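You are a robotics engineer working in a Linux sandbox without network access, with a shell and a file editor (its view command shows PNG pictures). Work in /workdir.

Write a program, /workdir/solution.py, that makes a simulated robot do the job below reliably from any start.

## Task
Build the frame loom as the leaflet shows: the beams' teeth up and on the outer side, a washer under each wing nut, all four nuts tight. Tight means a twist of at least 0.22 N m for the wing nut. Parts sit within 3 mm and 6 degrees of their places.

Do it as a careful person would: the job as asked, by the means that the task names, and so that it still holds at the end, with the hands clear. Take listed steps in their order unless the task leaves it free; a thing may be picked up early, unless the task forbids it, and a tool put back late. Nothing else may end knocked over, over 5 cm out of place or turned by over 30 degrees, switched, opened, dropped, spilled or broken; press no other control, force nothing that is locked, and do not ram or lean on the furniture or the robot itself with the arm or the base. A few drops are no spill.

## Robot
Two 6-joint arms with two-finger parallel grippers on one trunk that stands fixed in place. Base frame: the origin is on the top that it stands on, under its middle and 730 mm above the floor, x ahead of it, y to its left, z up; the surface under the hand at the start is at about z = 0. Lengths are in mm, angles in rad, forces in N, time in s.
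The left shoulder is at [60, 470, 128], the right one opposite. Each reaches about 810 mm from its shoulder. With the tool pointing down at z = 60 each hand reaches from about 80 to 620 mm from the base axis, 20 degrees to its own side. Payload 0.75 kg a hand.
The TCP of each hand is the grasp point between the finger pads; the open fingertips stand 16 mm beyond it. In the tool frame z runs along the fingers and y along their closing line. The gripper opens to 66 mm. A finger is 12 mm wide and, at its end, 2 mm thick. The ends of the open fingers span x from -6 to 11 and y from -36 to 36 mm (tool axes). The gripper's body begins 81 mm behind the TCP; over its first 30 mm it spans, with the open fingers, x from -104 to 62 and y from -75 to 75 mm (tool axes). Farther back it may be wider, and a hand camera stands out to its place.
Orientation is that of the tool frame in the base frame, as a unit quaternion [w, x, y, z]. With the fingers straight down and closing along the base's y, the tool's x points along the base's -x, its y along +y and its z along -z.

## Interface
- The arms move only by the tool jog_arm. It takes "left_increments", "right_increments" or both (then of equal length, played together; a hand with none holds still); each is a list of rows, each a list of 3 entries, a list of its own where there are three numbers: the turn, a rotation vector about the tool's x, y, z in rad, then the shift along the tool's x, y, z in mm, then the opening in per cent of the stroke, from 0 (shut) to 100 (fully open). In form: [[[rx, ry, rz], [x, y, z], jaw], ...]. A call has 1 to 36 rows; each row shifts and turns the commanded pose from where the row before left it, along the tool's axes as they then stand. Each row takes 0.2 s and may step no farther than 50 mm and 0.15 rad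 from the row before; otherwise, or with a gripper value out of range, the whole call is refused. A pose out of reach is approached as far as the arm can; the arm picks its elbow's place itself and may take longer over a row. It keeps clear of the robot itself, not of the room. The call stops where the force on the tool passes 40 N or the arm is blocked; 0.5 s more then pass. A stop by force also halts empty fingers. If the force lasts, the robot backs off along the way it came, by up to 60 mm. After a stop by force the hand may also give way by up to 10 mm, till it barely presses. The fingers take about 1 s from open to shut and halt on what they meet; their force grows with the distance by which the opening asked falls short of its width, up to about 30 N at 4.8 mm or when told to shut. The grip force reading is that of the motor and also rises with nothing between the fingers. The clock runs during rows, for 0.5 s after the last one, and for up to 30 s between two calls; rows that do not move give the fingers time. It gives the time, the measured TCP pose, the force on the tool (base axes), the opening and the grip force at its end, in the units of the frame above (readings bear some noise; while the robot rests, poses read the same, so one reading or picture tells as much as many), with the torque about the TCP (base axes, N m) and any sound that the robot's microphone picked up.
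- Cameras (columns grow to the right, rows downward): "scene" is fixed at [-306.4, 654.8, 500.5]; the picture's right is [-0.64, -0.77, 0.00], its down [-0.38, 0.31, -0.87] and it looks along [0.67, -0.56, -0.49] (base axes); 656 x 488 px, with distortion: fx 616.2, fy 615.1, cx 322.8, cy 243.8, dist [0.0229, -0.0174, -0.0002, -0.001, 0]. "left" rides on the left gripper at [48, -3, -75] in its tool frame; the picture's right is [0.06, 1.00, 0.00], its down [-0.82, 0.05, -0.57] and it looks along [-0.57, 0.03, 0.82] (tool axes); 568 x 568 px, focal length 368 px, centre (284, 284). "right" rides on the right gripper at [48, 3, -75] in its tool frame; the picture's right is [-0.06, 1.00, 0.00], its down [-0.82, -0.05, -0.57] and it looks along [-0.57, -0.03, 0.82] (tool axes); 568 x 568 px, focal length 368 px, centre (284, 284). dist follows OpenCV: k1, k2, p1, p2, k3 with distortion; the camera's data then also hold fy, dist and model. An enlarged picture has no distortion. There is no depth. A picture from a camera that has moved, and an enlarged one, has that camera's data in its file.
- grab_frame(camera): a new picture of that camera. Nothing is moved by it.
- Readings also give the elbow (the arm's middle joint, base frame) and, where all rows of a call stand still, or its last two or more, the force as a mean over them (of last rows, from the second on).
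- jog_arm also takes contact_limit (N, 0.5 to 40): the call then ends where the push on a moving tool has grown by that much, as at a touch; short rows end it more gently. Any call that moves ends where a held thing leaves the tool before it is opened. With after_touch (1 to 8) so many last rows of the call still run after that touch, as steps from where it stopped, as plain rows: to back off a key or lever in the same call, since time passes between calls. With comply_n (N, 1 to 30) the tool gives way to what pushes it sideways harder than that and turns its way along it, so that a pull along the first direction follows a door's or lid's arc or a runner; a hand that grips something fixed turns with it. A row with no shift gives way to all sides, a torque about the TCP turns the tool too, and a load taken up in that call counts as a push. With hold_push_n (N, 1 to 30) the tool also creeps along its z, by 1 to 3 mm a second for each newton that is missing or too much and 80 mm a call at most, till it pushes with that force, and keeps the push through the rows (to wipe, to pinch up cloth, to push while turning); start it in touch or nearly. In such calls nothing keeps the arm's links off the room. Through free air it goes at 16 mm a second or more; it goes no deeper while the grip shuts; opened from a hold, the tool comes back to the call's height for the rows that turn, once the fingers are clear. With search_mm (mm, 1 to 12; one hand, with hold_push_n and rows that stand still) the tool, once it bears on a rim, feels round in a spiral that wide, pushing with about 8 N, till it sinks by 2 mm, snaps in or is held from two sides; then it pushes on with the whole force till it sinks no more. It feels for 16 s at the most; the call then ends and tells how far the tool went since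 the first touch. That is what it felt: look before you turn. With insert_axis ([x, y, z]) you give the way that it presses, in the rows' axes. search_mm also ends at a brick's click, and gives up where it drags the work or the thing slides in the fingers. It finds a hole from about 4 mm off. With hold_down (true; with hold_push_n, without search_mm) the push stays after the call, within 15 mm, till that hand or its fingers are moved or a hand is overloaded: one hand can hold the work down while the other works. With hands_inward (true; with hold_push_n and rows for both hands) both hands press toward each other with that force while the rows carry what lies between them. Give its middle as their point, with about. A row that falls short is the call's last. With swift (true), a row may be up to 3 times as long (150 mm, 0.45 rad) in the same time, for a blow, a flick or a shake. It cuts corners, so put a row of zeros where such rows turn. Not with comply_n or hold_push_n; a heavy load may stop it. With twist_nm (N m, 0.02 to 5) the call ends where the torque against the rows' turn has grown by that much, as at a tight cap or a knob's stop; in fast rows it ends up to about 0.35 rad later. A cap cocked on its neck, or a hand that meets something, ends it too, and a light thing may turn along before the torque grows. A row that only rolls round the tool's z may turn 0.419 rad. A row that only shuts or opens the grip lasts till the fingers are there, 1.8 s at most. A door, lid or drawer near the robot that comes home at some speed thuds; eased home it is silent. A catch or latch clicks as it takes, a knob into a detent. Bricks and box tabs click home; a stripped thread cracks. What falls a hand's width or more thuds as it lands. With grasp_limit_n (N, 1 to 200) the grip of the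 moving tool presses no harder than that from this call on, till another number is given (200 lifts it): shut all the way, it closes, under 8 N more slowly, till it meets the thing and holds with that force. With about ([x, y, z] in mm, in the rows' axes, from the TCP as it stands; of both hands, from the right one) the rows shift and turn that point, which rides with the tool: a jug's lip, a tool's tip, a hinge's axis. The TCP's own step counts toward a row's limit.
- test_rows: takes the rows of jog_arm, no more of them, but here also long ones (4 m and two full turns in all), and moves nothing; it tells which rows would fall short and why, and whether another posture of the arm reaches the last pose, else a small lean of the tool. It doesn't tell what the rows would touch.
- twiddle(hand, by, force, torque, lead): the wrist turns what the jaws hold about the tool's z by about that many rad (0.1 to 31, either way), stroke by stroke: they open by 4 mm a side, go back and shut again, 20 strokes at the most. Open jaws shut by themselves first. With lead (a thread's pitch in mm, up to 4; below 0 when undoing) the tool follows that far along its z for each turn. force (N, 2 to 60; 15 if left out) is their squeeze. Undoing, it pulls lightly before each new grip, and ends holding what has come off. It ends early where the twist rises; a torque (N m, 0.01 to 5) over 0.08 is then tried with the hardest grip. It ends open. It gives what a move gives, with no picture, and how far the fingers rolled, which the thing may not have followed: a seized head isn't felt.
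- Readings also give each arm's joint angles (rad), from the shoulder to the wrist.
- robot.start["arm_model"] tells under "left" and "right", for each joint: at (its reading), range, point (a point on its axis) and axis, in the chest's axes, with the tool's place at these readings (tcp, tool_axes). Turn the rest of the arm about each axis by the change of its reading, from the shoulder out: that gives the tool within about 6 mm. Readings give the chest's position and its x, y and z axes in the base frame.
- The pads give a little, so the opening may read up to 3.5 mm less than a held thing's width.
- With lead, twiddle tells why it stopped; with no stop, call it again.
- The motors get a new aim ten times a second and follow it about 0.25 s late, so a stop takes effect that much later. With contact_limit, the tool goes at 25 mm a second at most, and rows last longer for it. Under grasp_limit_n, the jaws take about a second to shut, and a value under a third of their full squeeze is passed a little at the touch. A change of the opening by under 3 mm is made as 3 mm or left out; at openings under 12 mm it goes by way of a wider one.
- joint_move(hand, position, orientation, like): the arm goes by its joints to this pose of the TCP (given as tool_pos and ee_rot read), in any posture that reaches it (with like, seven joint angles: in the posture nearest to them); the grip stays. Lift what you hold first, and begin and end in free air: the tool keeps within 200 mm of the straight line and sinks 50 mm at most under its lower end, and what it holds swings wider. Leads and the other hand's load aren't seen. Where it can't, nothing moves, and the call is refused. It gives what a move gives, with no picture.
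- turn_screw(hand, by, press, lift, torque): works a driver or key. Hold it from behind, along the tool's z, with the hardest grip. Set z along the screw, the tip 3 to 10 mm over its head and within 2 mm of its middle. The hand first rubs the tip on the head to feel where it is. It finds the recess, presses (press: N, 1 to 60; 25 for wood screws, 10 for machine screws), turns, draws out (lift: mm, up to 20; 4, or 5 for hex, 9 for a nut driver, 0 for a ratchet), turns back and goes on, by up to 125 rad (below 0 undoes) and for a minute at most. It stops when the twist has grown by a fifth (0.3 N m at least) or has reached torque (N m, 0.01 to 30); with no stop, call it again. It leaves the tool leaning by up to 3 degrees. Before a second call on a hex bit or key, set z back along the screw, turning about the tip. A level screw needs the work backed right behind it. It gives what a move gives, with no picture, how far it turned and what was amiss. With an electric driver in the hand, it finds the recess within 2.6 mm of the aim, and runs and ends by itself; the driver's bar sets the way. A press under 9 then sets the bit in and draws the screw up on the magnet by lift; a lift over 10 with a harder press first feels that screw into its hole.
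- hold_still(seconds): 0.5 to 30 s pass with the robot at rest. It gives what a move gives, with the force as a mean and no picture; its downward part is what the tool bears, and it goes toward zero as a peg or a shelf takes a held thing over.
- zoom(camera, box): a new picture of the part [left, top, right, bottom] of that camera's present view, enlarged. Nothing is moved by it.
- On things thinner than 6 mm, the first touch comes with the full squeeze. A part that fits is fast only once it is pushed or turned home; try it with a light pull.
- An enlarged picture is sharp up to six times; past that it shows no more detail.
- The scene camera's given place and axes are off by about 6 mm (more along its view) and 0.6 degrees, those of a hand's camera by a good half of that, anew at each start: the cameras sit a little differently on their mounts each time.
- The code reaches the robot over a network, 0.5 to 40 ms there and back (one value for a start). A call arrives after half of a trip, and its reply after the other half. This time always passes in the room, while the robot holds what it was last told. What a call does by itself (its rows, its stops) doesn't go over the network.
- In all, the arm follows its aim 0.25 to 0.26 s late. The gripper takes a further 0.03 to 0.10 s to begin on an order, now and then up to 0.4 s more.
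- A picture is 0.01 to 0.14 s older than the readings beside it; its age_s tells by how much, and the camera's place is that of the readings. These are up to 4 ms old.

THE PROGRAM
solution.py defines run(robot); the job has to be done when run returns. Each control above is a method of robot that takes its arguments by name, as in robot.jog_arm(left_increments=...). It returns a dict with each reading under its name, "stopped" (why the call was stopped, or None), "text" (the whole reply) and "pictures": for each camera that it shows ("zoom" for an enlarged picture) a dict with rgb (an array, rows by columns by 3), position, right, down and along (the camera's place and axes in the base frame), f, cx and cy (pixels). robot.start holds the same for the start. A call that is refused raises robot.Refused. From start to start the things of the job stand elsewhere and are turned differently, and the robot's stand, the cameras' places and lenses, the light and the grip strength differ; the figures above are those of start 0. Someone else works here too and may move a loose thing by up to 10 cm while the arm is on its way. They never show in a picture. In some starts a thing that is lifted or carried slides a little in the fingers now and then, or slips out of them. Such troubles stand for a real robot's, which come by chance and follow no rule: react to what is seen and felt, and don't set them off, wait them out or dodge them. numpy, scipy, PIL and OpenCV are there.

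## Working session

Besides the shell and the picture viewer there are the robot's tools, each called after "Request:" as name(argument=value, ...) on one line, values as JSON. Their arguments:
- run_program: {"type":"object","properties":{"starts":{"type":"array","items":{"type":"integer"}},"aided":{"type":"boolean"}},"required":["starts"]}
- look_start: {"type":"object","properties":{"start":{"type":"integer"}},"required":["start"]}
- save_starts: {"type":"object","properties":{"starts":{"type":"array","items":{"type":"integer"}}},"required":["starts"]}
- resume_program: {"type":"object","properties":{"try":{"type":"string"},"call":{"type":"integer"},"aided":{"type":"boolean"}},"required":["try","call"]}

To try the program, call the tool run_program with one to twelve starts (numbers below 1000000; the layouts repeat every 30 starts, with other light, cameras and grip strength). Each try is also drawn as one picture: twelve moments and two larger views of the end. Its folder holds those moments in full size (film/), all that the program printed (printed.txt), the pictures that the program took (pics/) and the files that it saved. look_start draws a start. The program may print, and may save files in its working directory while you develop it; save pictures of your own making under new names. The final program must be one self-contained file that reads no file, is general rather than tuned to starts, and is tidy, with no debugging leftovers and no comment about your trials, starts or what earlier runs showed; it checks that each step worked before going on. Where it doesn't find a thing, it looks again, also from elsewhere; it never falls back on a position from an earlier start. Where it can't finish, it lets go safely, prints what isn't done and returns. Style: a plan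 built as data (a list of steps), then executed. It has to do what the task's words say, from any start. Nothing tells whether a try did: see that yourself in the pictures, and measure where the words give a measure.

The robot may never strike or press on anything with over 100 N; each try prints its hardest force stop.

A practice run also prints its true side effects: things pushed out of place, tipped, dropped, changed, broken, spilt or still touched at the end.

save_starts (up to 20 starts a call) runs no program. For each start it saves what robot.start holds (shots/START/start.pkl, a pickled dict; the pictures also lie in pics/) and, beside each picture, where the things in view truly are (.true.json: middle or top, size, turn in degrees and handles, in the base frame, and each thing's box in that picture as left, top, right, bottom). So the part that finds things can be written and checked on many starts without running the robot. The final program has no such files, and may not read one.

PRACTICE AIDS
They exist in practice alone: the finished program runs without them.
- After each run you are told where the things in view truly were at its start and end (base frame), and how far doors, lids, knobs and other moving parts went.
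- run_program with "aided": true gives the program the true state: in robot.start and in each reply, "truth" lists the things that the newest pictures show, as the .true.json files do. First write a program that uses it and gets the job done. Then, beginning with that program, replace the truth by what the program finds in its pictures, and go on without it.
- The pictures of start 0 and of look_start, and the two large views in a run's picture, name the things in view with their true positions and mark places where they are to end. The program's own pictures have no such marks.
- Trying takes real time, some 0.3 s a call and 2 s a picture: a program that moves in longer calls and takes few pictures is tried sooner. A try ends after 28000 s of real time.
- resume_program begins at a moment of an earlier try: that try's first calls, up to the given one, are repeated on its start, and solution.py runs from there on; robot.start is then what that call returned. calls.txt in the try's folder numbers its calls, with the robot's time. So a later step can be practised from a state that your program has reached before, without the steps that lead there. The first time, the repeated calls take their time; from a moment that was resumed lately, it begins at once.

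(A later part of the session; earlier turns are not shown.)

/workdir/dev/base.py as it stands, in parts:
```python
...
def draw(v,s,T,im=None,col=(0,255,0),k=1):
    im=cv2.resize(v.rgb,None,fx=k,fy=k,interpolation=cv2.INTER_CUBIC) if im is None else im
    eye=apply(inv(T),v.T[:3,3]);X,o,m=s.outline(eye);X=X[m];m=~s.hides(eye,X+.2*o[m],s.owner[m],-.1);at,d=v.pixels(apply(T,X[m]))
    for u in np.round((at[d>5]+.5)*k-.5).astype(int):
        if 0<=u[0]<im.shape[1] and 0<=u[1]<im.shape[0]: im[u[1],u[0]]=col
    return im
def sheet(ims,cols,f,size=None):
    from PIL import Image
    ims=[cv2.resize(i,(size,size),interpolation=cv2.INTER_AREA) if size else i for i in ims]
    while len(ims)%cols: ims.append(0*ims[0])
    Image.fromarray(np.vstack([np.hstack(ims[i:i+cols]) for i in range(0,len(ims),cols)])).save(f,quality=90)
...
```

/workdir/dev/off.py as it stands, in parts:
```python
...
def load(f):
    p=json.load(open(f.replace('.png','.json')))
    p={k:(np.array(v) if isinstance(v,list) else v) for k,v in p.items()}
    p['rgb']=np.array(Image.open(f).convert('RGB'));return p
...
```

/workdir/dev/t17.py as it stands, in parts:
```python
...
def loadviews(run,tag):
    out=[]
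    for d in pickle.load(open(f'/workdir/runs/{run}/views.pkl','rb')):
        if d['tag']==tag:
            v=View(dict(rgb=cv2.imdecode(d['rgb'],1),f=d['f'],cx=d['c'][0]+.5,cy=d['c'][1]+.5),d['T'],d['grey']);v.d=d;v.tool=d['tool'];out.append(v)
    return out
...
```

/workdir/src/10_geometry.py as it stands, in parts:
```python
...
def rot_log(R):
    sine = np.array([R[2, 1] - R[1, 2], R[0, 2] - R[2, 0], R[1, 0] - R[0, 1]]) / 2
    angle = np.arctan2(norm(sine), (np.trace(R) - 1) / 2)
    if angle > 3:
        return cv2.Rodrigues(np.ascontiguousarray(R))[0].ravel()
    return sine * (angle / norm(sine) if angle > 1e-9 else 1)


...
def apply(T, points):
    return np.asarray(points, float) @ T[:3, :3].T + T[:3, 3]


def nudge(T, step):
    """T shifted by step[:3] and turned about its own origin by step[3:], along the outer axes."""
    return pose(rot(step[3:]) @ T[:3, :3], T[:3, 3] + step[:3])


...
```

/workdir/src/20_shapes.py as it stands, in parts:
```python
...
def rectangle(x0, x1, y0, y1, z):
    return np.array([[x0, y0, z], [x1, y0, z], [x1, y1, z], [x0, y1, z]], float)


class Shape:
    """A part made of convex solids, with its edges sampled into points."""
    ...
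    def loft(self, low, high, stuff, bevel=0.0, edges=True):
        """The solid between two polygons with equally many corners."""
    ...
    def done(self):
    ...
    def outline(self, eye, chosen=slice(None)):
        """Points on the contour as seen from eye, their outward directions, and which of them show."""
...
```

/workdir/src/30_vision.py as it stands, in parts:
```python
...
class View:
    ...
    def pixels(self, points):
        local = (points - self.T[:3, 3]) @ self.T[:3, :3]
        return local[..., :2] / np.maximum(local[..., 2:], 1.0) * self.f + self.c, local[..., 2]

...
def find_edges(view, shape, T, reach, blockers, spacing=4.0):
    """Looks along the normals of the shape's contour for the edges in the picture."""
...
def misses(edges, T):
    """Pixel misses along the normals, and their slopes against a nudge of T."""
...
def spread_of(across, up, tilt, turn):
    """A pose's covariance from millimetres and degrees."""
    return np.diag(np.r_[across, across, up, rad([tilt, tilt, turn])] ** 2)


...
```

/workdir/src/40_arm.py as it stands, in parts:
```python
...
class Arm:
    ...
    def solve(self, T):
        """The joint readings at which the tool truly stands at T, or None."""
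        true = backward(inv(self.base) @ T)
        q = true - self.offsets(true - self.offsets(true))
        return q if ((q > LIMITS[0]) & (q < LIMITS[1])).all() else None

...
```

View /workdir/start0/pics/000_scene.png

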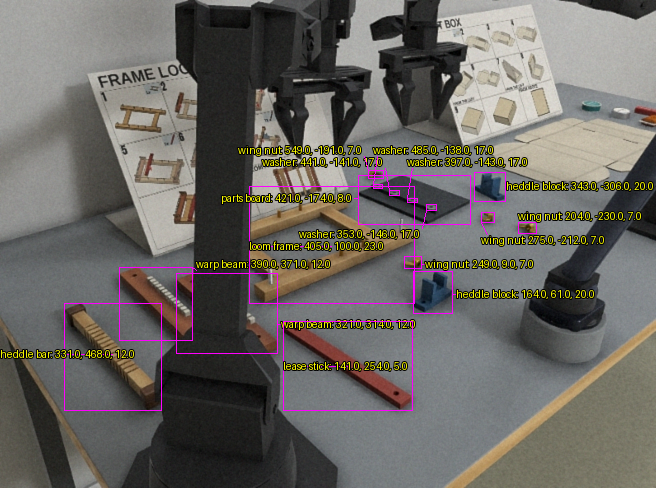

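```bash
cd /workdir; cat tools/tab.py; python tools/tab.py | head -70; cat dev/t17.py; ls runs/010_start6 shots/0 shots/0/pics; cat shots/0/pics/000_scene.true.json | head -c 1500
```

```text
import json,pickle,numpy as np
for s in range(30):
    th={}
    for c in ['scene','left','right']:
        for t in json.load(open(f'shots/{s}/pics/000_{c}.true.json'))['things']:
            th[(t['name'],tuple(t['centre']))]=t
    d=pickle.load(open(f'shots/{s}/start.pkl','rb'))
    print(s,'cam',d['pictures']['scene']['position'].round(0),'L',np.round(d['left_tool_pos']),'R',np.round(d['right_tool_pos']), 'sh',d['arm_model']['left']['point'][1])
    o=''
    for k in sorted(th):
        t=th[k]
        if t['name']=='washer': continue
        nm={'loom frame':'F','warp beam':'B','heddle block':'K','heddle bar':'H','lease stick':'S','wing nut':'n','parts board':'P','leaflet':'L'}.get(t['name'],t['name'])
        o+=f" {nm}({t['centre'][0]:.0f},{t['centre'][1]:.0f}|{t['yaw']:.0f}"+(f" t{t['tilt']}" if (t['tilt']!=0 and nm!='n') or (nm=='n' and t['tilt']!=90) else '')+")"
    print('  ',o)
0 cam [-306.  655.  500.] L [327. 134. 212.] R [342. -81. 211.] sh [60.0, 470.0, 0.0]
    H(331,468|92) K(164,61|94) K(343,-306|170) S(141,254|-85) F(405,100|-92) P(421,-174|-86) B(321,314|-90) B(390,371|-90) n(204,-230|175) n(249,9|92) n(275,-212|120) n(549,-191|-97)
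1 cam [129. 823. 688.] L [292. 201. 312.] R [342. -84. 239.] sh [60.0, 470.0, 0.0]
    H(358,476|66) K(199,16|-13) K(202,-67|84) L(635,98|-91) S(122,204|164) F(372,112|-94) P(410,-160|-90) B(399,312|-87) B(502,377|83) n(254,-219|10) n(296,-125|-48) n(389,-75|178)
2 cam [ -17.  -32. 1396.] L [319. 152. 269.] R [275. -87. 275.] sh [60.0, 470.0, 0.0]
    H(470,463|-113) K(201,-178|-124) K(239,174|-73) S(107,163|-126) F(388,82|-94) P(410,-160|-90) B(391,291|-82) B(415,367|-87) n(168,-55|-119) n(197,-107|58) n(279,-261|-147) n(468,-255|28)
3 cam [ 103.  322. 1037.] L [276. 223. 320.] R [348. -49. 211.] sh [60.0, 470.0, 0.0]
    H(366,518|97) K(141,-48|-164) K(195,66|38) S(172,228|41) F(382,146|91) P(410,-110|-90) B(419,359|-93) B(453,432|-88) n(239,-208|6) n(285,-110|116) n(290,-175|98) n(533,-174|-149)
4 cam [  59.   95. 1016.] L [322. 267. 237.] R [346. -59. 211.] sh [60.0, 470.0, 0.0]
    H(304,499|-95) K(81,-110|-106) K(180,-82|-72) S(133,82|-82) F(367,141|-89) P(373,-146|-95) B(242,344|-89) B(348,420|-84) n(211,4|-149) n(232,-56|87) n(250,-203|-67) n(373,-197|-171)
5 cam [ -15. -669.  398.] L [330. 257. 280.] R [285. -34. 211.] sh [60.0, 470.0, 0.0]
    H(394,474|124) K(208,-67|163) K(618,-169|-81) S(121,195|1) F(379,117|85) P(377,-167|-105) B(223,201|-174) B(391,346|100) n(141,-80|132) n(149,9|-41) n(228,-202|-28) n(501,-248|36)
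6 cam [ -16.  161. 1020.] L [337. 248. 214.] R [281. -61. 267.] sh [60.0, 470.0, 0.0]
    H(462,443|89) K(225,-263|-5) K(254,-83|-156) S(116,188|-152) F(353,128|-96) P(408,-165|-93) B(372,321|-90) B(390,371|-90) n(146,-10|76) n(185,51|-80) n(299,-242|53) n(363,-271|160)
7 cam [ 156. -732.  314.] L [287. 209. 312.] R [346. -64. 211.] sh [60.0, 470.0, 0.0]
    H(372,424|-84) K(140,-75|-27) K(218,11|-46) S(162,278|-164) F(381,114|-92) P(410,-160|-90) B(372,356|-89) B(472,301|-90) n(236,-138|-19) n(303,-137|-86) n(321,-81|171) n(441,-244|-25)
8 cam [  41.  317. 1007.] L [377. 179. 211.] R [343. -80. 234.] sh [60.0, 470.0, 0.0]
    H(425,477|88) K(217,-245|179) K(225,-83|129) L(631,100|-91) S(124,30|22) F(389,99|-92) P(422,-150|-100) B(230,287|-4) B(424,396|-99) n(298,-192|18) n(402,-210|15) n(557,-189|109)
9 cam [  76.  336. 1039.] L [322. 146. 212.] R [280. -62. 267.] sh [60.0, 470.0, 0.0]
    H(392,486|-96) K(166,201|33) K(193,37|-93) L(632,87|-91) S(243,198|2) F(404,103|-93) P(361,-154|-93) B(379,294|-92) B(407,374|-88) n(194,-88|-17) n(264,93|9 t121) n(532,-190|-7)
10 cam [  44.  244. 1035.] L [307. 175. 269.] R [338. -97. 211.] sh [60.0, 470.0, 0.0]
    H(333,474|-69) K(116,139|-4) K(214,-39|30) L(625,23|-89) S(193,159|-169) F(396,110|-88) P(413,-132|-85) B(423,305|-87) B(458,381|-95) n(243,-136|-45) n(256,88|-111) n(269,-247|-105)
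11 cam [ -76. -504. 1171.] L [326. 137. 244.] R [340. -90. 211.] sh [60.0, 470.0, 0.0]
    H(431,453|91) K(161,-113|-170) K(659,-179|110) S(137,84|159) F(383,101|-87) P(412,-166|-92) B(310,315|-84) B(379,392|-90) n(292,-180|-119) n(377,-77|-13) n(491,-176|44) n(496,-285|154)
12 cam [-1.000e+00  1.750e+02  1.004e+03] L [324. 141. 212.] R [ 326. -135.  240.] sh [60.0, 470.0, 0.0]
    H(304,441|-84) K(153,-4|31) K(235,-208|98) S(192,217|8) F(374,100|-94) P(425,-146|-88) B(370,376|-92) B(401,311|-92) n(175,-91|-167) n(186,-159|156) n(357,-257|99) n(523,-161|-174)
13 cam [ 108.  151. 1038.] L [365. 205. 212.] R [ 325. -134.  212.] sh [60.0, 470.0, 0.0]
    H(384,431|-94) K(257,-172|-163) K(328,-315|-93) S(186,86|-19) F(363,79|-88) P(410,-160|-90) B(330,305|79) B(390,371|-90) n(160,-10|-92) n(199,-59|22) n(289,-238|-35) n(536,-183|-18)
14 cam [ -37.   56. 1030.] L [340. 244. 251.] R [350. -42. 210.] sh [60.0, 470.0, 0.0]
    H(336,482|-79) K(133,0|62) K(264,155|88) S(132,282|-47) F(396,214|-88) P(412,-60|-99) B(257,570|90) B(402,407|-93) n(226,28|-169) n(248,-140|28) n(473,-93|-129) n(486,-180|27)
15 cam [-348. -462.  343.] L [338. 246. 253.] R [339. -91. 211.] sh [60.0, 470.0, 0.0]
    H(406,508|-106) K(131,-214|-164) K(402,-230|-152) S(64,169|5) F(293,152|-84) P(369,-107|-82) B(337,359|86) B(428,422|-86) n(153,-147|83) n(278,-152|-110) n(401,-115|108) n(463,-128|-86 t79)
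16 cam [ -93. -362.  725.] L [310. 282. 341.] R [344. -73. 210.] sh [60.0, 470.0, 0.0]
    H(384,542|111) K(87,57|-19) K(239,-37|-13) S(135,278|-139) F(348,164|-81) P(376,-147|-98) B(338,369|-89) B(377,435|-83) n(94,-86|173) n(129,-120|-27) n(211,-155|19) n(315,-68|-2 t80)
17 cam [  94.  -73. 1047.] L [312. 167. 259.] R [342. -76. 211.] sh [60.0, 470.0, 0.0]
    H(353,460|69) K(176,-38|-152) K(218,98|60) S(195,296|-138) F(393,123|-92) P(345,-140|-65) B(390,309|-90) B(395,361|-88) n(152,48|118) n(185,-236|168) n(429,-272|30) n(543,-195|107)
18 cam [ 101.  141. 1094.] L [319. 271. 256.] R [348. -47. 210.] sh [60.0, 470.0, 0.0]
    H(313,472|75) K(163,-26|-22) K(228,25|-176) S(205,189|-4) F(397,94|-98) P(339,-164|-96) B(343,337|-97) B(490,397|179) n(197,93|-140) n(447,-288|-35) n(529,-274|-30) n(571,-198|-62)
19 cam [   8.  185. 1044.] L [322. 143. 212.] R [280. -63. 251.] sh [60.0, 470.0, 0.0]
    H(500,469|66) K(235,-140|45) K(504,-290|-10) S(265,400|75) F(394,126|-89) P(389,-149|-80) B(198,203|3) B(390,309|-90) n(196,-52|31) n(226,-254|-36) n(333,-84|-107 t110) n(352,-238|173)
20 cam [ 118.  213. 1027.] L [355. 220. 233.] R [341. -82. 211.] sh [60.0, 470.0, 0.0]
    H(412,421|-92) K(110,54|142) K(259,10|-146) S(157,272|99) F(416,133|-92) P(394,-115|-99) B(345,480|83) B(372,367|-88) n(192,-233|-50) n(197,-142|-98) n(237,-108|24) n(438,-176|-45)
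21 cam [  1. 453. 902.] L [366. 200. 212.] R [344. -76. 210.] sh [60.0, 470.0, 0.0]
    H(389,424|-81) K(126,-145|-90) K(377,-284|7) L(622,95|-88) S(162,56|-61) F(395,104|-90) P(378,-153|-102) B(332,307|-86) B(526,363|-91) n(209,-83|150) n(254,-108|-99) n(552,-154|-115)
22 cam [ -33.  131. 1014.] L [315. 161. 273.] R [339. -92. 211.] sh [60.0, 470.0, 0.0]
    H(361,460|-105) K(114,22|138) K(253,-277|-115) S(148,225|-35) F(378,88|-84) P(410,-160|-90) B(360,301|-92) B(371,372|-91) n(239,72|90) n(303,-142|-3) n(354,-222|-122) n(454,-268|-155)
23 cam [-291. -464.  422.] L [304. 289. 300.] R [286.  -8. 210.] sh [60.0, 470.0, 0.0]
    H(340,439|-102) K(189,-138|24) K(246,-196|-16) S(123,254|141) F(354,160|-97) P(351,-95|-91) B(348,359|-90) B(493,514|85) n(115,97|180) n(171,-39|-60) n(366,-173|78) n(467,-105|59)
24 cam [-279. -498.  366.] L [288. 206. 287.] R [ 336. -104.  245.] sh [60.0, 470.0, 0.0]
    H(406,447|-80) K(122,-116|84) K(276,-264|-52) S(184,60|-170) F(402,106|-86) P(434,-158|-93) B(393,320|-90) B(440,374|-94) n(202,-103|112) n(243,-125|-95) n(263,16|-78) n(381,-79|-155 t130)
25 cam [ 103.  150. 1013.] L [304. 181. 258.] R [ 319. -151.  244.] sh [60.0, 470.0, 0.0]
    H(347,433|-83) K(103,-120|-68) K(261,118|-64) S(166,110|166) F(406,71|-90) P(366,-173|-91) B(357,291|-91) B(474,362|-95) n(237,48|-163) n(282,-250|151) n(397,-215|94) n(522,-197|94)
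26 cam [-201. -557.  331.] L [356. 283. 257.] R [341. -85. 211.] sh [60.0, 470.0, 0.0]
    H(442,538|89) K(131,65|-13) K(211,-124|132) S(183,331|157) F(401,131|-87) P(404,-113|-92) B(352,366|86) B(408,424|-88) n(215,157|138) n(245,-49|21) n(441,-141|171) n(444,-212|166)
27 cam [ 114.  112. 1077.] L [298. 191. 255.] R [339. -96. 246.] sh [60.0, 470.0, 0.0]
    H(397,479|68) K(206,43|151) K(269,-185|-4) S(123,131|110) F(405,107|-93) P(413,-164|-98) B(382,308|-87) B(417,385|-90) n(143,-99|27) n(204,-24|-51) n(283,-87|158) n(420,-268|178)
28 cam [ 111.  225. 1024.] L [317. 156. 250.] R [ 270. -101.  269.] sh [60.0, 470.0, 0.0]
    H(362,455|-79) K(166,-24|33) K(273,-280|83) S(173,162|84) F(401,101|-95) P(399,-165|-86) B(359,303|-91) B(525,375|-81) n(177,-121|-141) n(205,-238|58) n(306,-183|-153 t95) n(524,-205|-101)
29 cam [  91.  162. 1060.] L [312. 166. 277.] R [ 319. -150.  234.] sh [60.0, 470.0, 0.0]
    H(390,355|95) K(89,57|166) K(184,-157|-61) S(130,182|-107) F(382,93|-95) P(367,-161|-79) B(378,483|-84) B(390,290|-88) n(223,57|135) n(232,-18|-107) n(438,-284|72) n(573,-179|18)
exec(open('/workdir/dev/base.py').read())
def loadviews(run,tag):
    out=[]
    for d in pickle.load(open(f'/workdir/runs/{run}/views.pkl','rb')):
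        if d['tag']==tag:
            v=View(dict(rgb=cv2.imdecode(d['rgb'],1),f=d['f'],cx=d['c'][0]+.5,cy=d['c'][1]+.5),d['T'],d['grey']);v.d=d;v.tool=d['tool'];out.append(v)
    return out
if __name__=='__main__':
    V=loadviews('010_start22','hand')+loadviews('010_start12','hand')
    sheet([v.rgb for v in V],3,'tmp/a.jpg')
    V=loadviews('010_start22','wing nut')[:6]+loadviews('010_start22','heddle block')+loadviews('010_start22','heddle bar')[:3]+loadviews('010_start22','washer')[:3]
    sheet([v.rgb for v in V],6,'tmp/b.jpg',320)
runs/010_start6:
calls.txt
film
film.png
pics
printed.txt
solution.py
views.pkl

shots/0:
pics
start.pkl

shots/0/pics:
000_left.json
000_left.png
000_left.true.json
000_right.json
000_right.png
000_right.true.json
000_scene.json
000_scene.png
000_scene.true.json
{"time_s": 0.0, "things": [{"name": "loom frame", "centre": [405.0, 100.0, 23.0], "size": [300.0, 198.0, 45.0], "yaw": -92.0, "tilt": 0, "foot_top_z": [0.0, 45.0], "box": [249, 186, 414, 303]}, {"name": "warp beam", "centre": [321.0, 314.0, 12.0], "size": [30.0, 210.0, 23.0], "yaw": -90.0, "tilt": 0, "foot_top_z": [0.0, 23.0], "box": [176, 273, 277, 353]}, {"name": "warp beam", "centre": [390.0, 371.0, 12.0], "size": [30.0, 210.0, 23.0], "yaw": -90.0, "tilt": 0, "foot_top_z": [0.0, 23.0], "box": [119, 267, 192, 340]}, {"name": "washer", "centre": [353.0, -146.0, 17.0], "size": [18.0, 18.0, 2.0], "yaw": 94.0, "tilt": 0, "foot_top_z": [16.0, 18.0], "box": [426, 204, 436, 210]}, {"name": "washer", "centre": [397.0, -143.0, 17.0], "size": [18.0, 18.0, 2.0], "yaw": 94.0, "tilt": 0, "foot_top_z": [16.0, 18.0], "box": [407, 198, 417, 202]}, {"name": "washer", "centre": [441.0, -141.0, 17.0], "size": [18.0, 18.0, 2.0], "yaw": 94.0, "tilt": 0, "foot_top_z": [16.0, 18.0], "box": [389, 190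, 399, 195]}, {"name": "washer", "centre": [485.0, -138.0, 17.0], "size": [18.0, 18.0, 2.0], "yaw": 94.0, "tilt": 0, "foot_top_z": [16.0, 18.0], "box": [373, 184, 382, 188]}, {"name": "heddle block", "centre": [164.0, 61.0, 20.0], "size": [64.0, 20.0, 40.0], "yaw": 94.0, "tilt": 0, "foot_top_z": [0.0, 40.0], "box": [413, 271, 452, 313]}, {"name": "heddle block", "centre": [343.0, -306.0, 20.0], "size": [64.0, 20.0, 40.0], "yaw": 170.0, "tilt": 0, "foot_top_z": [0.0, 40.0], "box": [474, 172, 505, 201]},
```

```bash
cd /workdir; cat > dev/t20.py <<'E'
exec(open('/workdir/dev/t17.py').read().split('if __name')[0])
V=loadviews('010_start22','finger')
print([(v.d['side'],v.d['opening']) for v in V])
sheet([v.rgb for v in V[:4]],2,'tmp/a.jpg')
d=pickle.load(open('shots/0/start.pkl','rb'));print(d['arm_model']['left']['range'] if 'range' in d['arm_model']['left'] else d['arm_model']['left'])
E
python dev/t20.py; cat dev/t18.py; cat dev/refine.py
```

```text
[('left', 66.0), ('left', 40.0), ('left', 19.9), ('left', 7.9), ('right', 66.0), ('right', 40.0), ('right', 19.9), ('right', 7.9)]
[[-3.05433, 3.05433], [-1.81514, 1.22173], [0.0, 0.0], [0.03491, 3.10669], [-3.05433, 3.05433], [-1.8326, 2.19911], [-3.05433, 3.05433]]
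exec(open('/workdir/dev/t17.py').read().split("if __name__")[0]);exec(open('/workdir/dev/refine.py').read())
from PIL import Image
def rectify(v,O,u,w,W,H,s):
    a,b=np.meshgrid(np.arange(W*s)/s-W/2,np.arange(H*s)/s-H+30)
    im=cv2.remap(v.rgb,v.pixels(O+a[...,None]*u+b[...,None]*w)[0].astype(np.float32),None,cv2.INTER_CUBIC);im=(255*(im/255)**.55).astype(np.uint8);o=im.copy()
    for x in range(-W//2,W//2,10): cv2.line(o,((x+W//2)*s,0),((x+W//2)*s,H*s),(255,0,0) if x%50==0 else (0,200,255))
    for z in range(30-H,30,10): cv2.line(o,(0,(z+H-30)*s),(W*s,(z+H-30)*s),(255,0,0) if z%50==0 else (0,200,255))
    return cv2.addWeighted(im,.7,o,.3,0)
V=loadviews('010_start12','hand');ims=[]
for v,ax in zip(V,(1,0,1)):
    T=v.d['other'];ims.append(rectify(v,T[:3,3],T[:3,ax],T[:3,2],240,270,3))
Image.fromarray(np.hstack(ims[1:])).save('tmp/a.jpg',quality=90)
NAMES={'warp beam':'beam','lease stick':'stick','heddle bar':'bar','heddle block':'block','wing nut':'nut','washer':'washer','parts board':'board'}
FREE=dict(beam='W L H hr tx pitch tw tl th bev',stick='W L H hr bev',bar='W H c0 c1 cw',block='L W b o f i i2 h2 H hx hr bev',washer='r h hr',board='W L H',nut='r h t bev '+' '.join(f'x{i} z{i}' for i in range(1,6))+' z0 x6 wb')
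PAR['nut'].update(h=9,x0=6,z0=2.8,x1=12,z1=4.4,x2=17.8,z2=12,x3=16.6,z3=16.4,x4=14.5,z4=18,x5=10.5,z5=18,x6=5,z6=8.5,t=3.2,bev=.8,wb=.9);PAR['block'].update(f=22,bev=.4)
ims=[]
for name in sys.argv[1:]:
    k=NAMES[name];items=[];s=S(k)
    for run,F0 in (('010_start12',flat(374,100,rad(-94))),('010_start22',flat(378,88,rad(-84))),('010_start6',flat(353,128,rad(-96)))):
        F=[d for d in pickle.load(open(f'runs/{run}/views.pkl','rb')) if d['tag']=='cal'][0]['F'];groups={}
        for v in loadviews(run,name): groups.setdefault(tuple(v.d['truth']['centre']),[]).append(v)
        for c,vs in groups.items():
            t=vs[0].d['truth'];G=F@inv(F0)@flat(c[0],c[1],rad(t['yaw']),t['foot_top_z'][0])
            if k in('beam','stick','bar'):
                for v in vs: v.blocked=finger_mask(v)
            H=[G,G@flat(0,0,np.pi)]
            if k=='nut': H=[g@shift(z=7)@pose(rot_x(np.pi/2))@shift(z=-9) for g in H]
            if k=='beam': H+=[shift(-90)@g for g in H]
            sp=spread_of(5,2,20 if k=='nut' else .5,5);R=[]
            for g in H:
                r=fit(s,g,sp,vs,[100,70,40,40,24,15,8,6] if k in('nut','washer','block') else [24,15,8,4])
                if r: R.append((r['count'],r['T']))
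            T=max(R,key=lambda r:r[0])[1]
            for v in vs:
                sp=spread_of(.25,.25,3 if k=='nut' else .15,.5);r=fit(s,T,sp,[v],[15,8,4])
                if r and r['share']>(.25 if k=='nut' else .4): items.append(dict(views=[v],T=r['T'],guess=T,spread=sp,grp=(run,c)))
    print(name,len(items));P=PAR[k]
    for rnd in range(3):
        P=refine(globals()[k+'_shape'],P,FREE[k].split(),items,1,(15,8) if rnd==0 and k in('nut','block') else (5,4))
        for g in {o['grp'] for o in items}:
            I=[o for o in items if o['grp']==g];T=nudge(I[0]['T'],np.mean([gap(I[0]['T'],o['T']) for o in I],0))
            for o in I: o['guess']=T
    P=refine(globals()[k+'_shape'],P,FREE[k].split(),items,2)
    print('   z,tilt',[(round(o['T'][2,3],1),round(deg(np.arccos(o['T'][2,2])),1)) for o in items[::4]])
    s=S(k,**P);ims+=[draw(o['views'][0],s,o['T']) for o in items[1:len(items):max(1,len(items)//3)][:3]]
sheet(ims,3,'tmp/b.jpg')
def refine(make,P,free,items,rounds=4,reaches=(4,3),sig=3.0):
    """items: list of dict(views=[..],T=..,spread=..,guess=..,blockers=..)"""
    P=dict(P);P00=dict(P)
    for it in range(rounds):
        s=make(P);ds={}
        for k in free:
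            for e in (1e-4,-1e-4):
                ds[k]=(make({**P,k:P[k]+e}),e)
                if len(ds[k][0].X)==len(s.X): break
        A=np.zeros((len(free),)*2);b=np.zeros(len(free));R=[]
        for o in items:
            r=fit(s,o['guess'],o['spread'],o['views'],reaches,o.get('blockers',()),start=o['T'])
            if r is None: continue
            o['T']=T=r['T'];o['r']=r;R.append((r['rms'],r['share']))
            M=[];J=[];K=[];W=[]
            for e in r['edges']:
                m,j=misses(e,T);eye=apply(inv(T),e['view'].T[:3,3])
                K.append(np.array([(m-misses({**e,'X':ds[k][0].outline(eye,e['k'])[0]},T)[0])/ds[k][1] for k in free]).T)
                M.append(m);J.append(j);W.append(e['weight']/(1+(m/(reaches[-1]*.3))**2)**2)
            M,J,K,W=map(np.concatenate,(M,J,K,W));pr=np.linalg.inv(o['spread'])
            Hi=np.linalg.inv(J.T*W@J+pr);KJ=K.T*W@J
            A+=K.T*W@K-KJ@Hi@KJ.T;b+=K.T*W@M-KJ@Hi@(J.T*W@M+pr@gap(T,o['guess']))
        d=np.linalg.solve(A+np.eye(len(free))/sig**2,b+np.array([P00[k]-P[k] for k in free])/sig**2)
        for k,x in zip(free,d): P[k]+=x
        print('rms,share',np.mean(R,0).round(3),' '.join(f'{k}={P[k]:.2f}' for k in free))
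    return P
```

View /workdir/tmp/a.jpg

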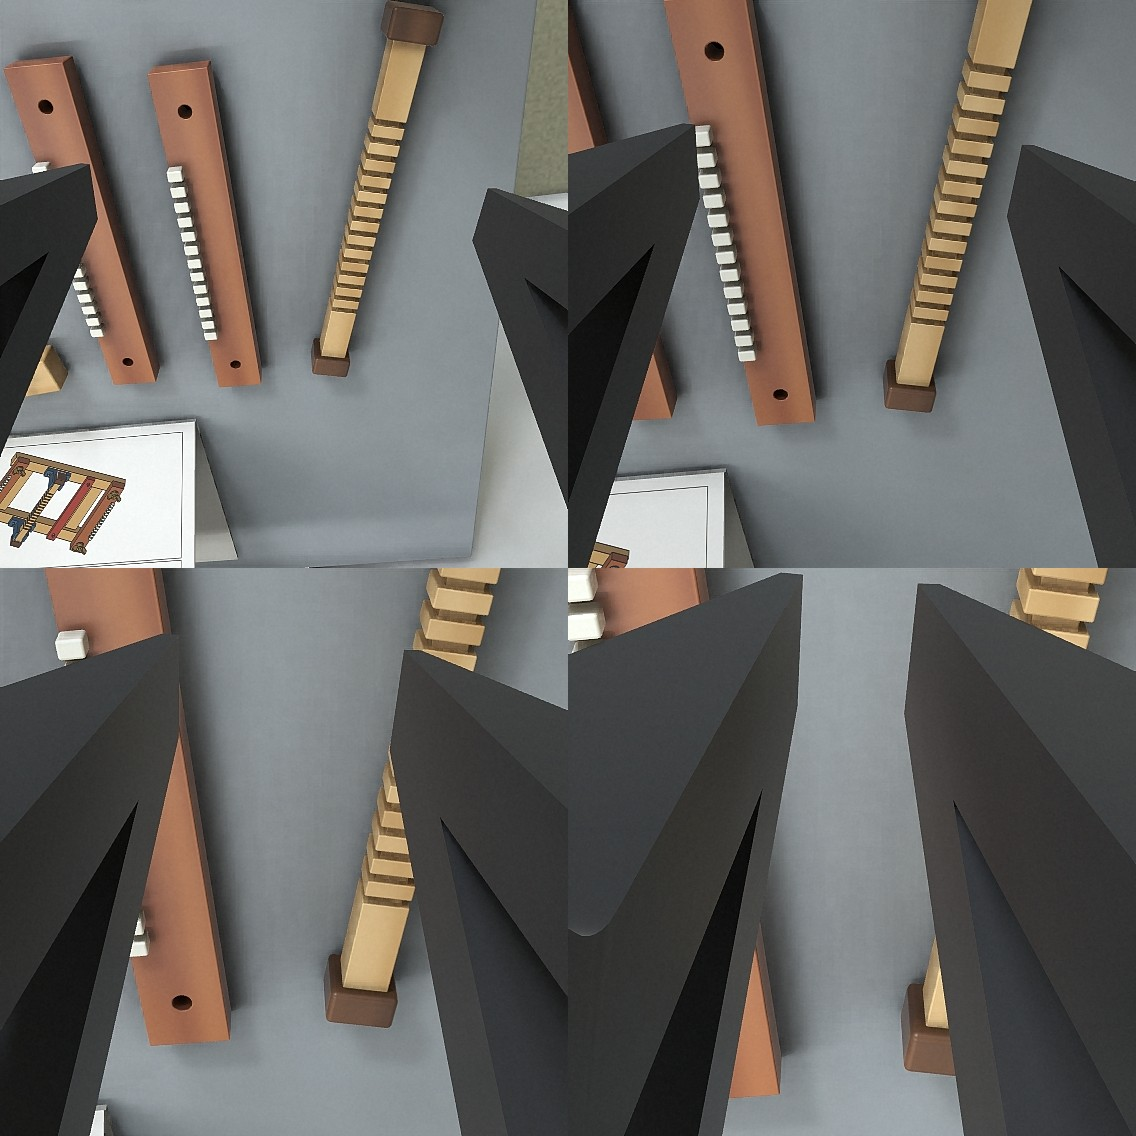

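```bash
cd /workdir; cat > dev/t21.py <<'E'
exec(open('/workdir/dev/t17.py').read().split('if __name')[0])
def tips(P,o):
    s=Shape(.5)
    for g in (-1,1):
        s.loft(rectangle(-P['w'],P['w'],g*(o/2+P['y0']),g*(o/2+P['y1']),16),rectangle(-P['W'],P['W'],g*(o/2+P['Y0']),g*(o/2+P['Y1']),-10),DARK)
    s.done();s.lot[s.X[:,2]<-4]=1e9
    return s
P=dict(w=6,y0=-.5,y1=1,W=22,Y0=1.5,Y1=15);free=list(P);P0=dict(P)
G=[]
for run in ('010_start6','010_start12','010_start22'):
    V=loadviews(run,'finger')
    for side in ('left','right'):
        vs=[v for v in V if v.d['side']==side]
        for v in vs: v.T=inv(v.tool)@v.T
        G.append(dict(vs=vs,T=np.eye(4),name=run+side))
pr=np.linalg.inv(spread_of(3,4,.4,.4))
for it,reach in enumerate((40,40,24,24,15,15,8,8,4,4,3,3)):
    A=np.zeros((6,6));b=np.zeros(6);R=[]
    for g in G:
        E=[]
        for v in g['vs']:
            o=v.d['opening'];s=tips(P,o);e=find_edges(v,s,g['T'],reach,())
            eye=apply(inv(g['T']),v.T[:3,3]);m,j=misses(e,g['T']);K=[]
            for k in free:
                for d in (1e-4,-1e-4):
                    s2=tips({**P,k:P[k]+d},o)
                    if len(s2.X)==len(s.X): break
                K.append((m-misses({**e,'X':s2.outline(eye,e['k'])[0]},g['T'])[0])/d)
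            E.append((m,j,np.array(K).T,e['weight']/(1+(m/(reach*.35))**2)**2))
        M,J,K,W=(np.concatenate(x) for x in zip(*E))
        Hi=np.linalg.inv(J.T*W@J+pr);KJ=K.T*W@J;gr=J.T*W@M+pr@gap(g['T'],np.eye(4))
        A+=K.T*W@K-KJ@Hi@KJ.T;b+=K.T*W@M-KJ@Hi@gr;g['u']=(Hi,gr,KJ);R.append(np.sqrt((W*M*M).sum()/W.sum()))
    d=np.linalg.solve(A+np.eye(6)/9,b+np.array([P0[k]-P[k] for k in free])/9)
    for k,x in zip(free,d): P[k]+=x
    for g in G: Hi,gr,KJ=g['u'];g['T']=nudge(g['T'],Hi@(gr-KJ.T@d))
    print(reach,np.round(R,2),{k:round(x,2) for k,x in P.items()})
for g in G:
    print(g['name'],apply(g['T'],[0,0,16])-[0,0,16],deg(rot_log(g['T'][:3,:3])),g['vs'][0].d['errors'][12:15])
g=G[4];sheet([draw(v,tips(P,v.d['opening']),g['T']) for v in (g['vs'][1],g['vs'][3])],2,'tmp/a.jpg')
E
python dev/t21.py
```

```text
Traceback (most recent call last):
  File "/workdir/dev/t21.py", line 30, in <module>
    M,J,K,W=(np.concatenate(x) for x in zip(*E))
    ^^^^^^^
ValueError: not enough values to unpack (expected 4, got 0)
```

View /workdir/tmp/a.jpg

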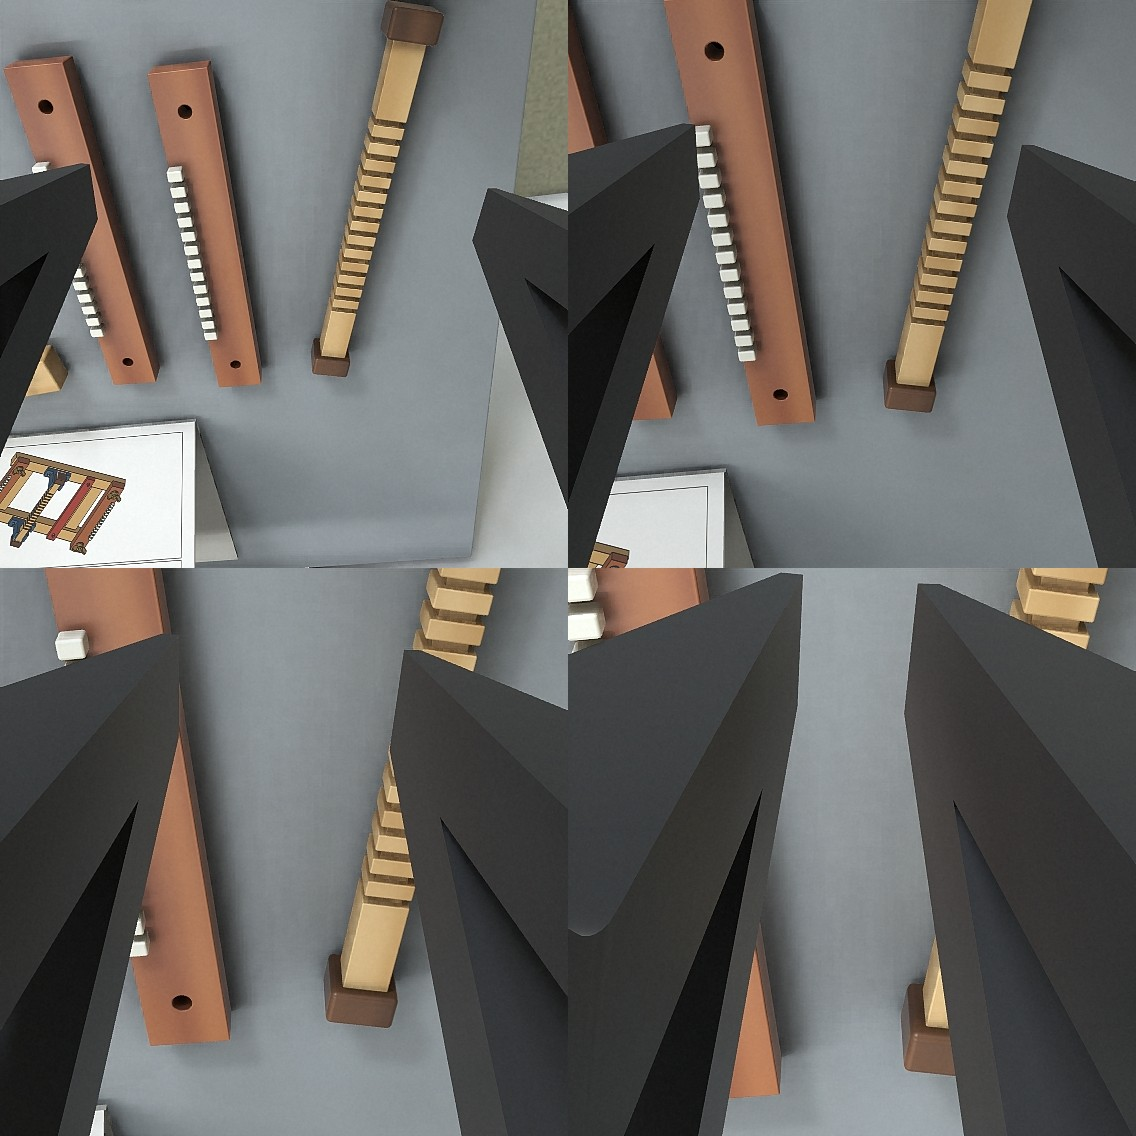

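```bash
cd /workdir; sed -i "s/        G.append(dict(vs=vs/        if vs: G.append(dict(vs=vs/; s/g=G\[4\]/g=G[-2]/" dev/t21.py; python dev/t21.py
```

```text
40 [10.29  9.68 10.62  9.6   9.77] {'w': np.float64(3.58), 'y0': np.float64(-0.08), 'y1': np.float64(1.0), 'W': np.float64(15.86), 'Y0': np.float64(1.21), 'Y1': np.float64(15.0)}
40 [5.55 4.39 4.74 4.47 4.49] {'w': np.float64(4.98), 'y0': np.float64(-0.13), 'y1': np.float64(1.0), 'W': np.float64(14.83), 'Y0': np.float64(2.25), 'Y1': np.float64(15.0)}
24 [2.66 1.92 2.34 2.7  2.14] {'w': np.float64(5.06), 'y0': np.float64(-0.08), 'y1': np.float64(2.93), 'W': np.float64(12.27), 'Y0': np.float64(2.3), 'Y1': np.float64(28.37)}
24 [2.31 2.07 2.26 2.27 2.08] {'w': np.float64(4.99), 'y0': np.float64(-0.09), 'y1': np.float64(-0.78), 'W': np.float64(13.34), 'Y0': np.float64(2.41), 'Y1': np.float64(6.32)}
15 [1.5  1.4  1.43 1.37 1.32] {'w': np.float64(5.08), 'y0': np.float64(-0.08), 'y1': np.float64(0.94), 'W': np.float64(12.7), 'Y0': np.float64(2.35), 'Y1': np.float64(10.34)}
15 [1.07 1.12 1.1  1.21 1.07] {'w': np.float64(5.11), 'y0': np.float64(-0.07), 'y1': np.float64(1.56), 'W': np.float64(11.89), 'Y0': np.float64(2.25), 'Y1': np.float64(12.94)}
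8 [0.73 0.62 0.55 0.73 0.59] {'w': np.float64(5.12), 'y0': np.float64(-0.06), 'y1': np.float64(1.61), 'W': np.float64(11.64), 'Y0': np.float64(2.2), 'Y1': np.float64(13.38)}
8 [0.7  0.59 0.5  0.54 0.52] {'w': np.float64(5.11), 'y0': np.float64(-0.05), 'y1': np.float64(1.62), 'W': np.float64(11.61), 'Y0': np.float64(2.18), 'Y1': np.float64(13.34)}
4 [0.56 0.48 0.44 0.44 0.44] {'w': np.float64(5.11), 'y0': np.float64(-0.04), 'y1': np.float64(1.66), 'W': np.float64(11.56), 'Y0': np.float64(2.13), 'Y1': np.float64(13.02)}
4 [0.55 0.48 0.44 0.44 0.43] {'w': np.float64(5.11), 'y0': np.float64(-0.04), 'y1': np.float64(1.67), 'W': np.float64(11.52), 'Y0': np.float64(2.1), 'Y1': np.float64(12.96)}
3 [0.47 0.42 0.4  0.39 0.37] {'w': np.float64(5.11), 'y0': np.float64(-0.03), 'y1': np.float64(1.69), 'W': np.float64(11.44), 'Y0': np.float64(2.06), 'Y1': np.float64(12.78)}
3 [0.46 0.42 0.4  0.38 0.37] {'w': np.float64(5.11), 'y0': np.float64(-0.03), 'y1': np.float64(1.7), 'W': np.float64(11.4), 'Y0': np.float64(2.03), 'Y1': np.float64(12.71)}
010_start6left [ 3.16 -0.22  0.57] [-0.49  1.85 -0.03] [-3.91 -1.18  6.24]
010_start12left [ 3.15 -0.2   0.38] [-0.25  1.8   0.18] [ 0.03 -1.33  6.72]
010_start12right [ 3.19 -0.13 -1.07] [ 0.24  1.94 -0.2 ] [-2.39  2.27  5.67]
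010_start22left [3.08 0.04 0.67] [-0.35  1.93  0.13] [-3.29 -1.38  3.29]
010_start22right [ 3.27 -0.13  0.46] [ 0.42  1.89 -0.02] [ 1.68  1.47 -1.7 ]
```

```bash
cd /workdir; cat > dev/t22.py <<'E'
exec(open('/workdir/dev/t17.py').read().split('if __name')[0])
SEC=[(16,-1.95,8.25,0,1.7),(-10,-9.1,13.7,2.05,12.7),(-34,-15.6,18.7,4,23),(-76,-19,19,7,23)]
def hand(o):
    s=Shape(.5)
    for g in (-1,1):
        R=[rectangle(x0,x1,g*(o/2+y0),g*(o/2+y1),z) for z,x0,x1,y0,y1 in SEC]
        for a,b in zip(R,R[1:]): s.loft(a,b,DARK)
    s.box(0,0,60,150,-105,-76,DARK);s.box(53,0,22,44,-110,-66,DARK);s.box(-67,0,74,40,-138,-85,DARK)
    return s.done()
V=loadviews('010_start12','hand')
ims=[]
for v in V:
    v.rgb=(255*(v.rgb/255)**.6).astype(np.uint8)
    im=draw(v,hand(66),v.d['other'],k=2);c=(v.pixels(apply(v.d['other'],[0,0,-55]))[0]*2).astype(int);ims.append(cv2.getRectSubPix(im,(560,560),tuple(map(float,c))))
v=loadviews('010_start12','frame')[2];v.rgb=(255*(v.rgb/255)**.6).astype(np.uint8)
ims.append(draw(v,hand(66),v.tool)[:560,:560])
sheet(ims,2,'tmp/a.jpg')
for run in ('010_start12',):
    Q=np.array([d['q'] for d in pickle.load(open(f'runs/{run}/views.pkl','rb')) if 'q' in d])
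    for j in range(6): print(j,abs(np.exp(2j*np.pi*Q[:,j]/(2*np.pi/4096)).mean()).round(2),end=' ')
E
python dev/t22.py
```

```text
0 0.08 1 0.05 2 0.12 3 0.08 4 0.14 5 0.07 
```

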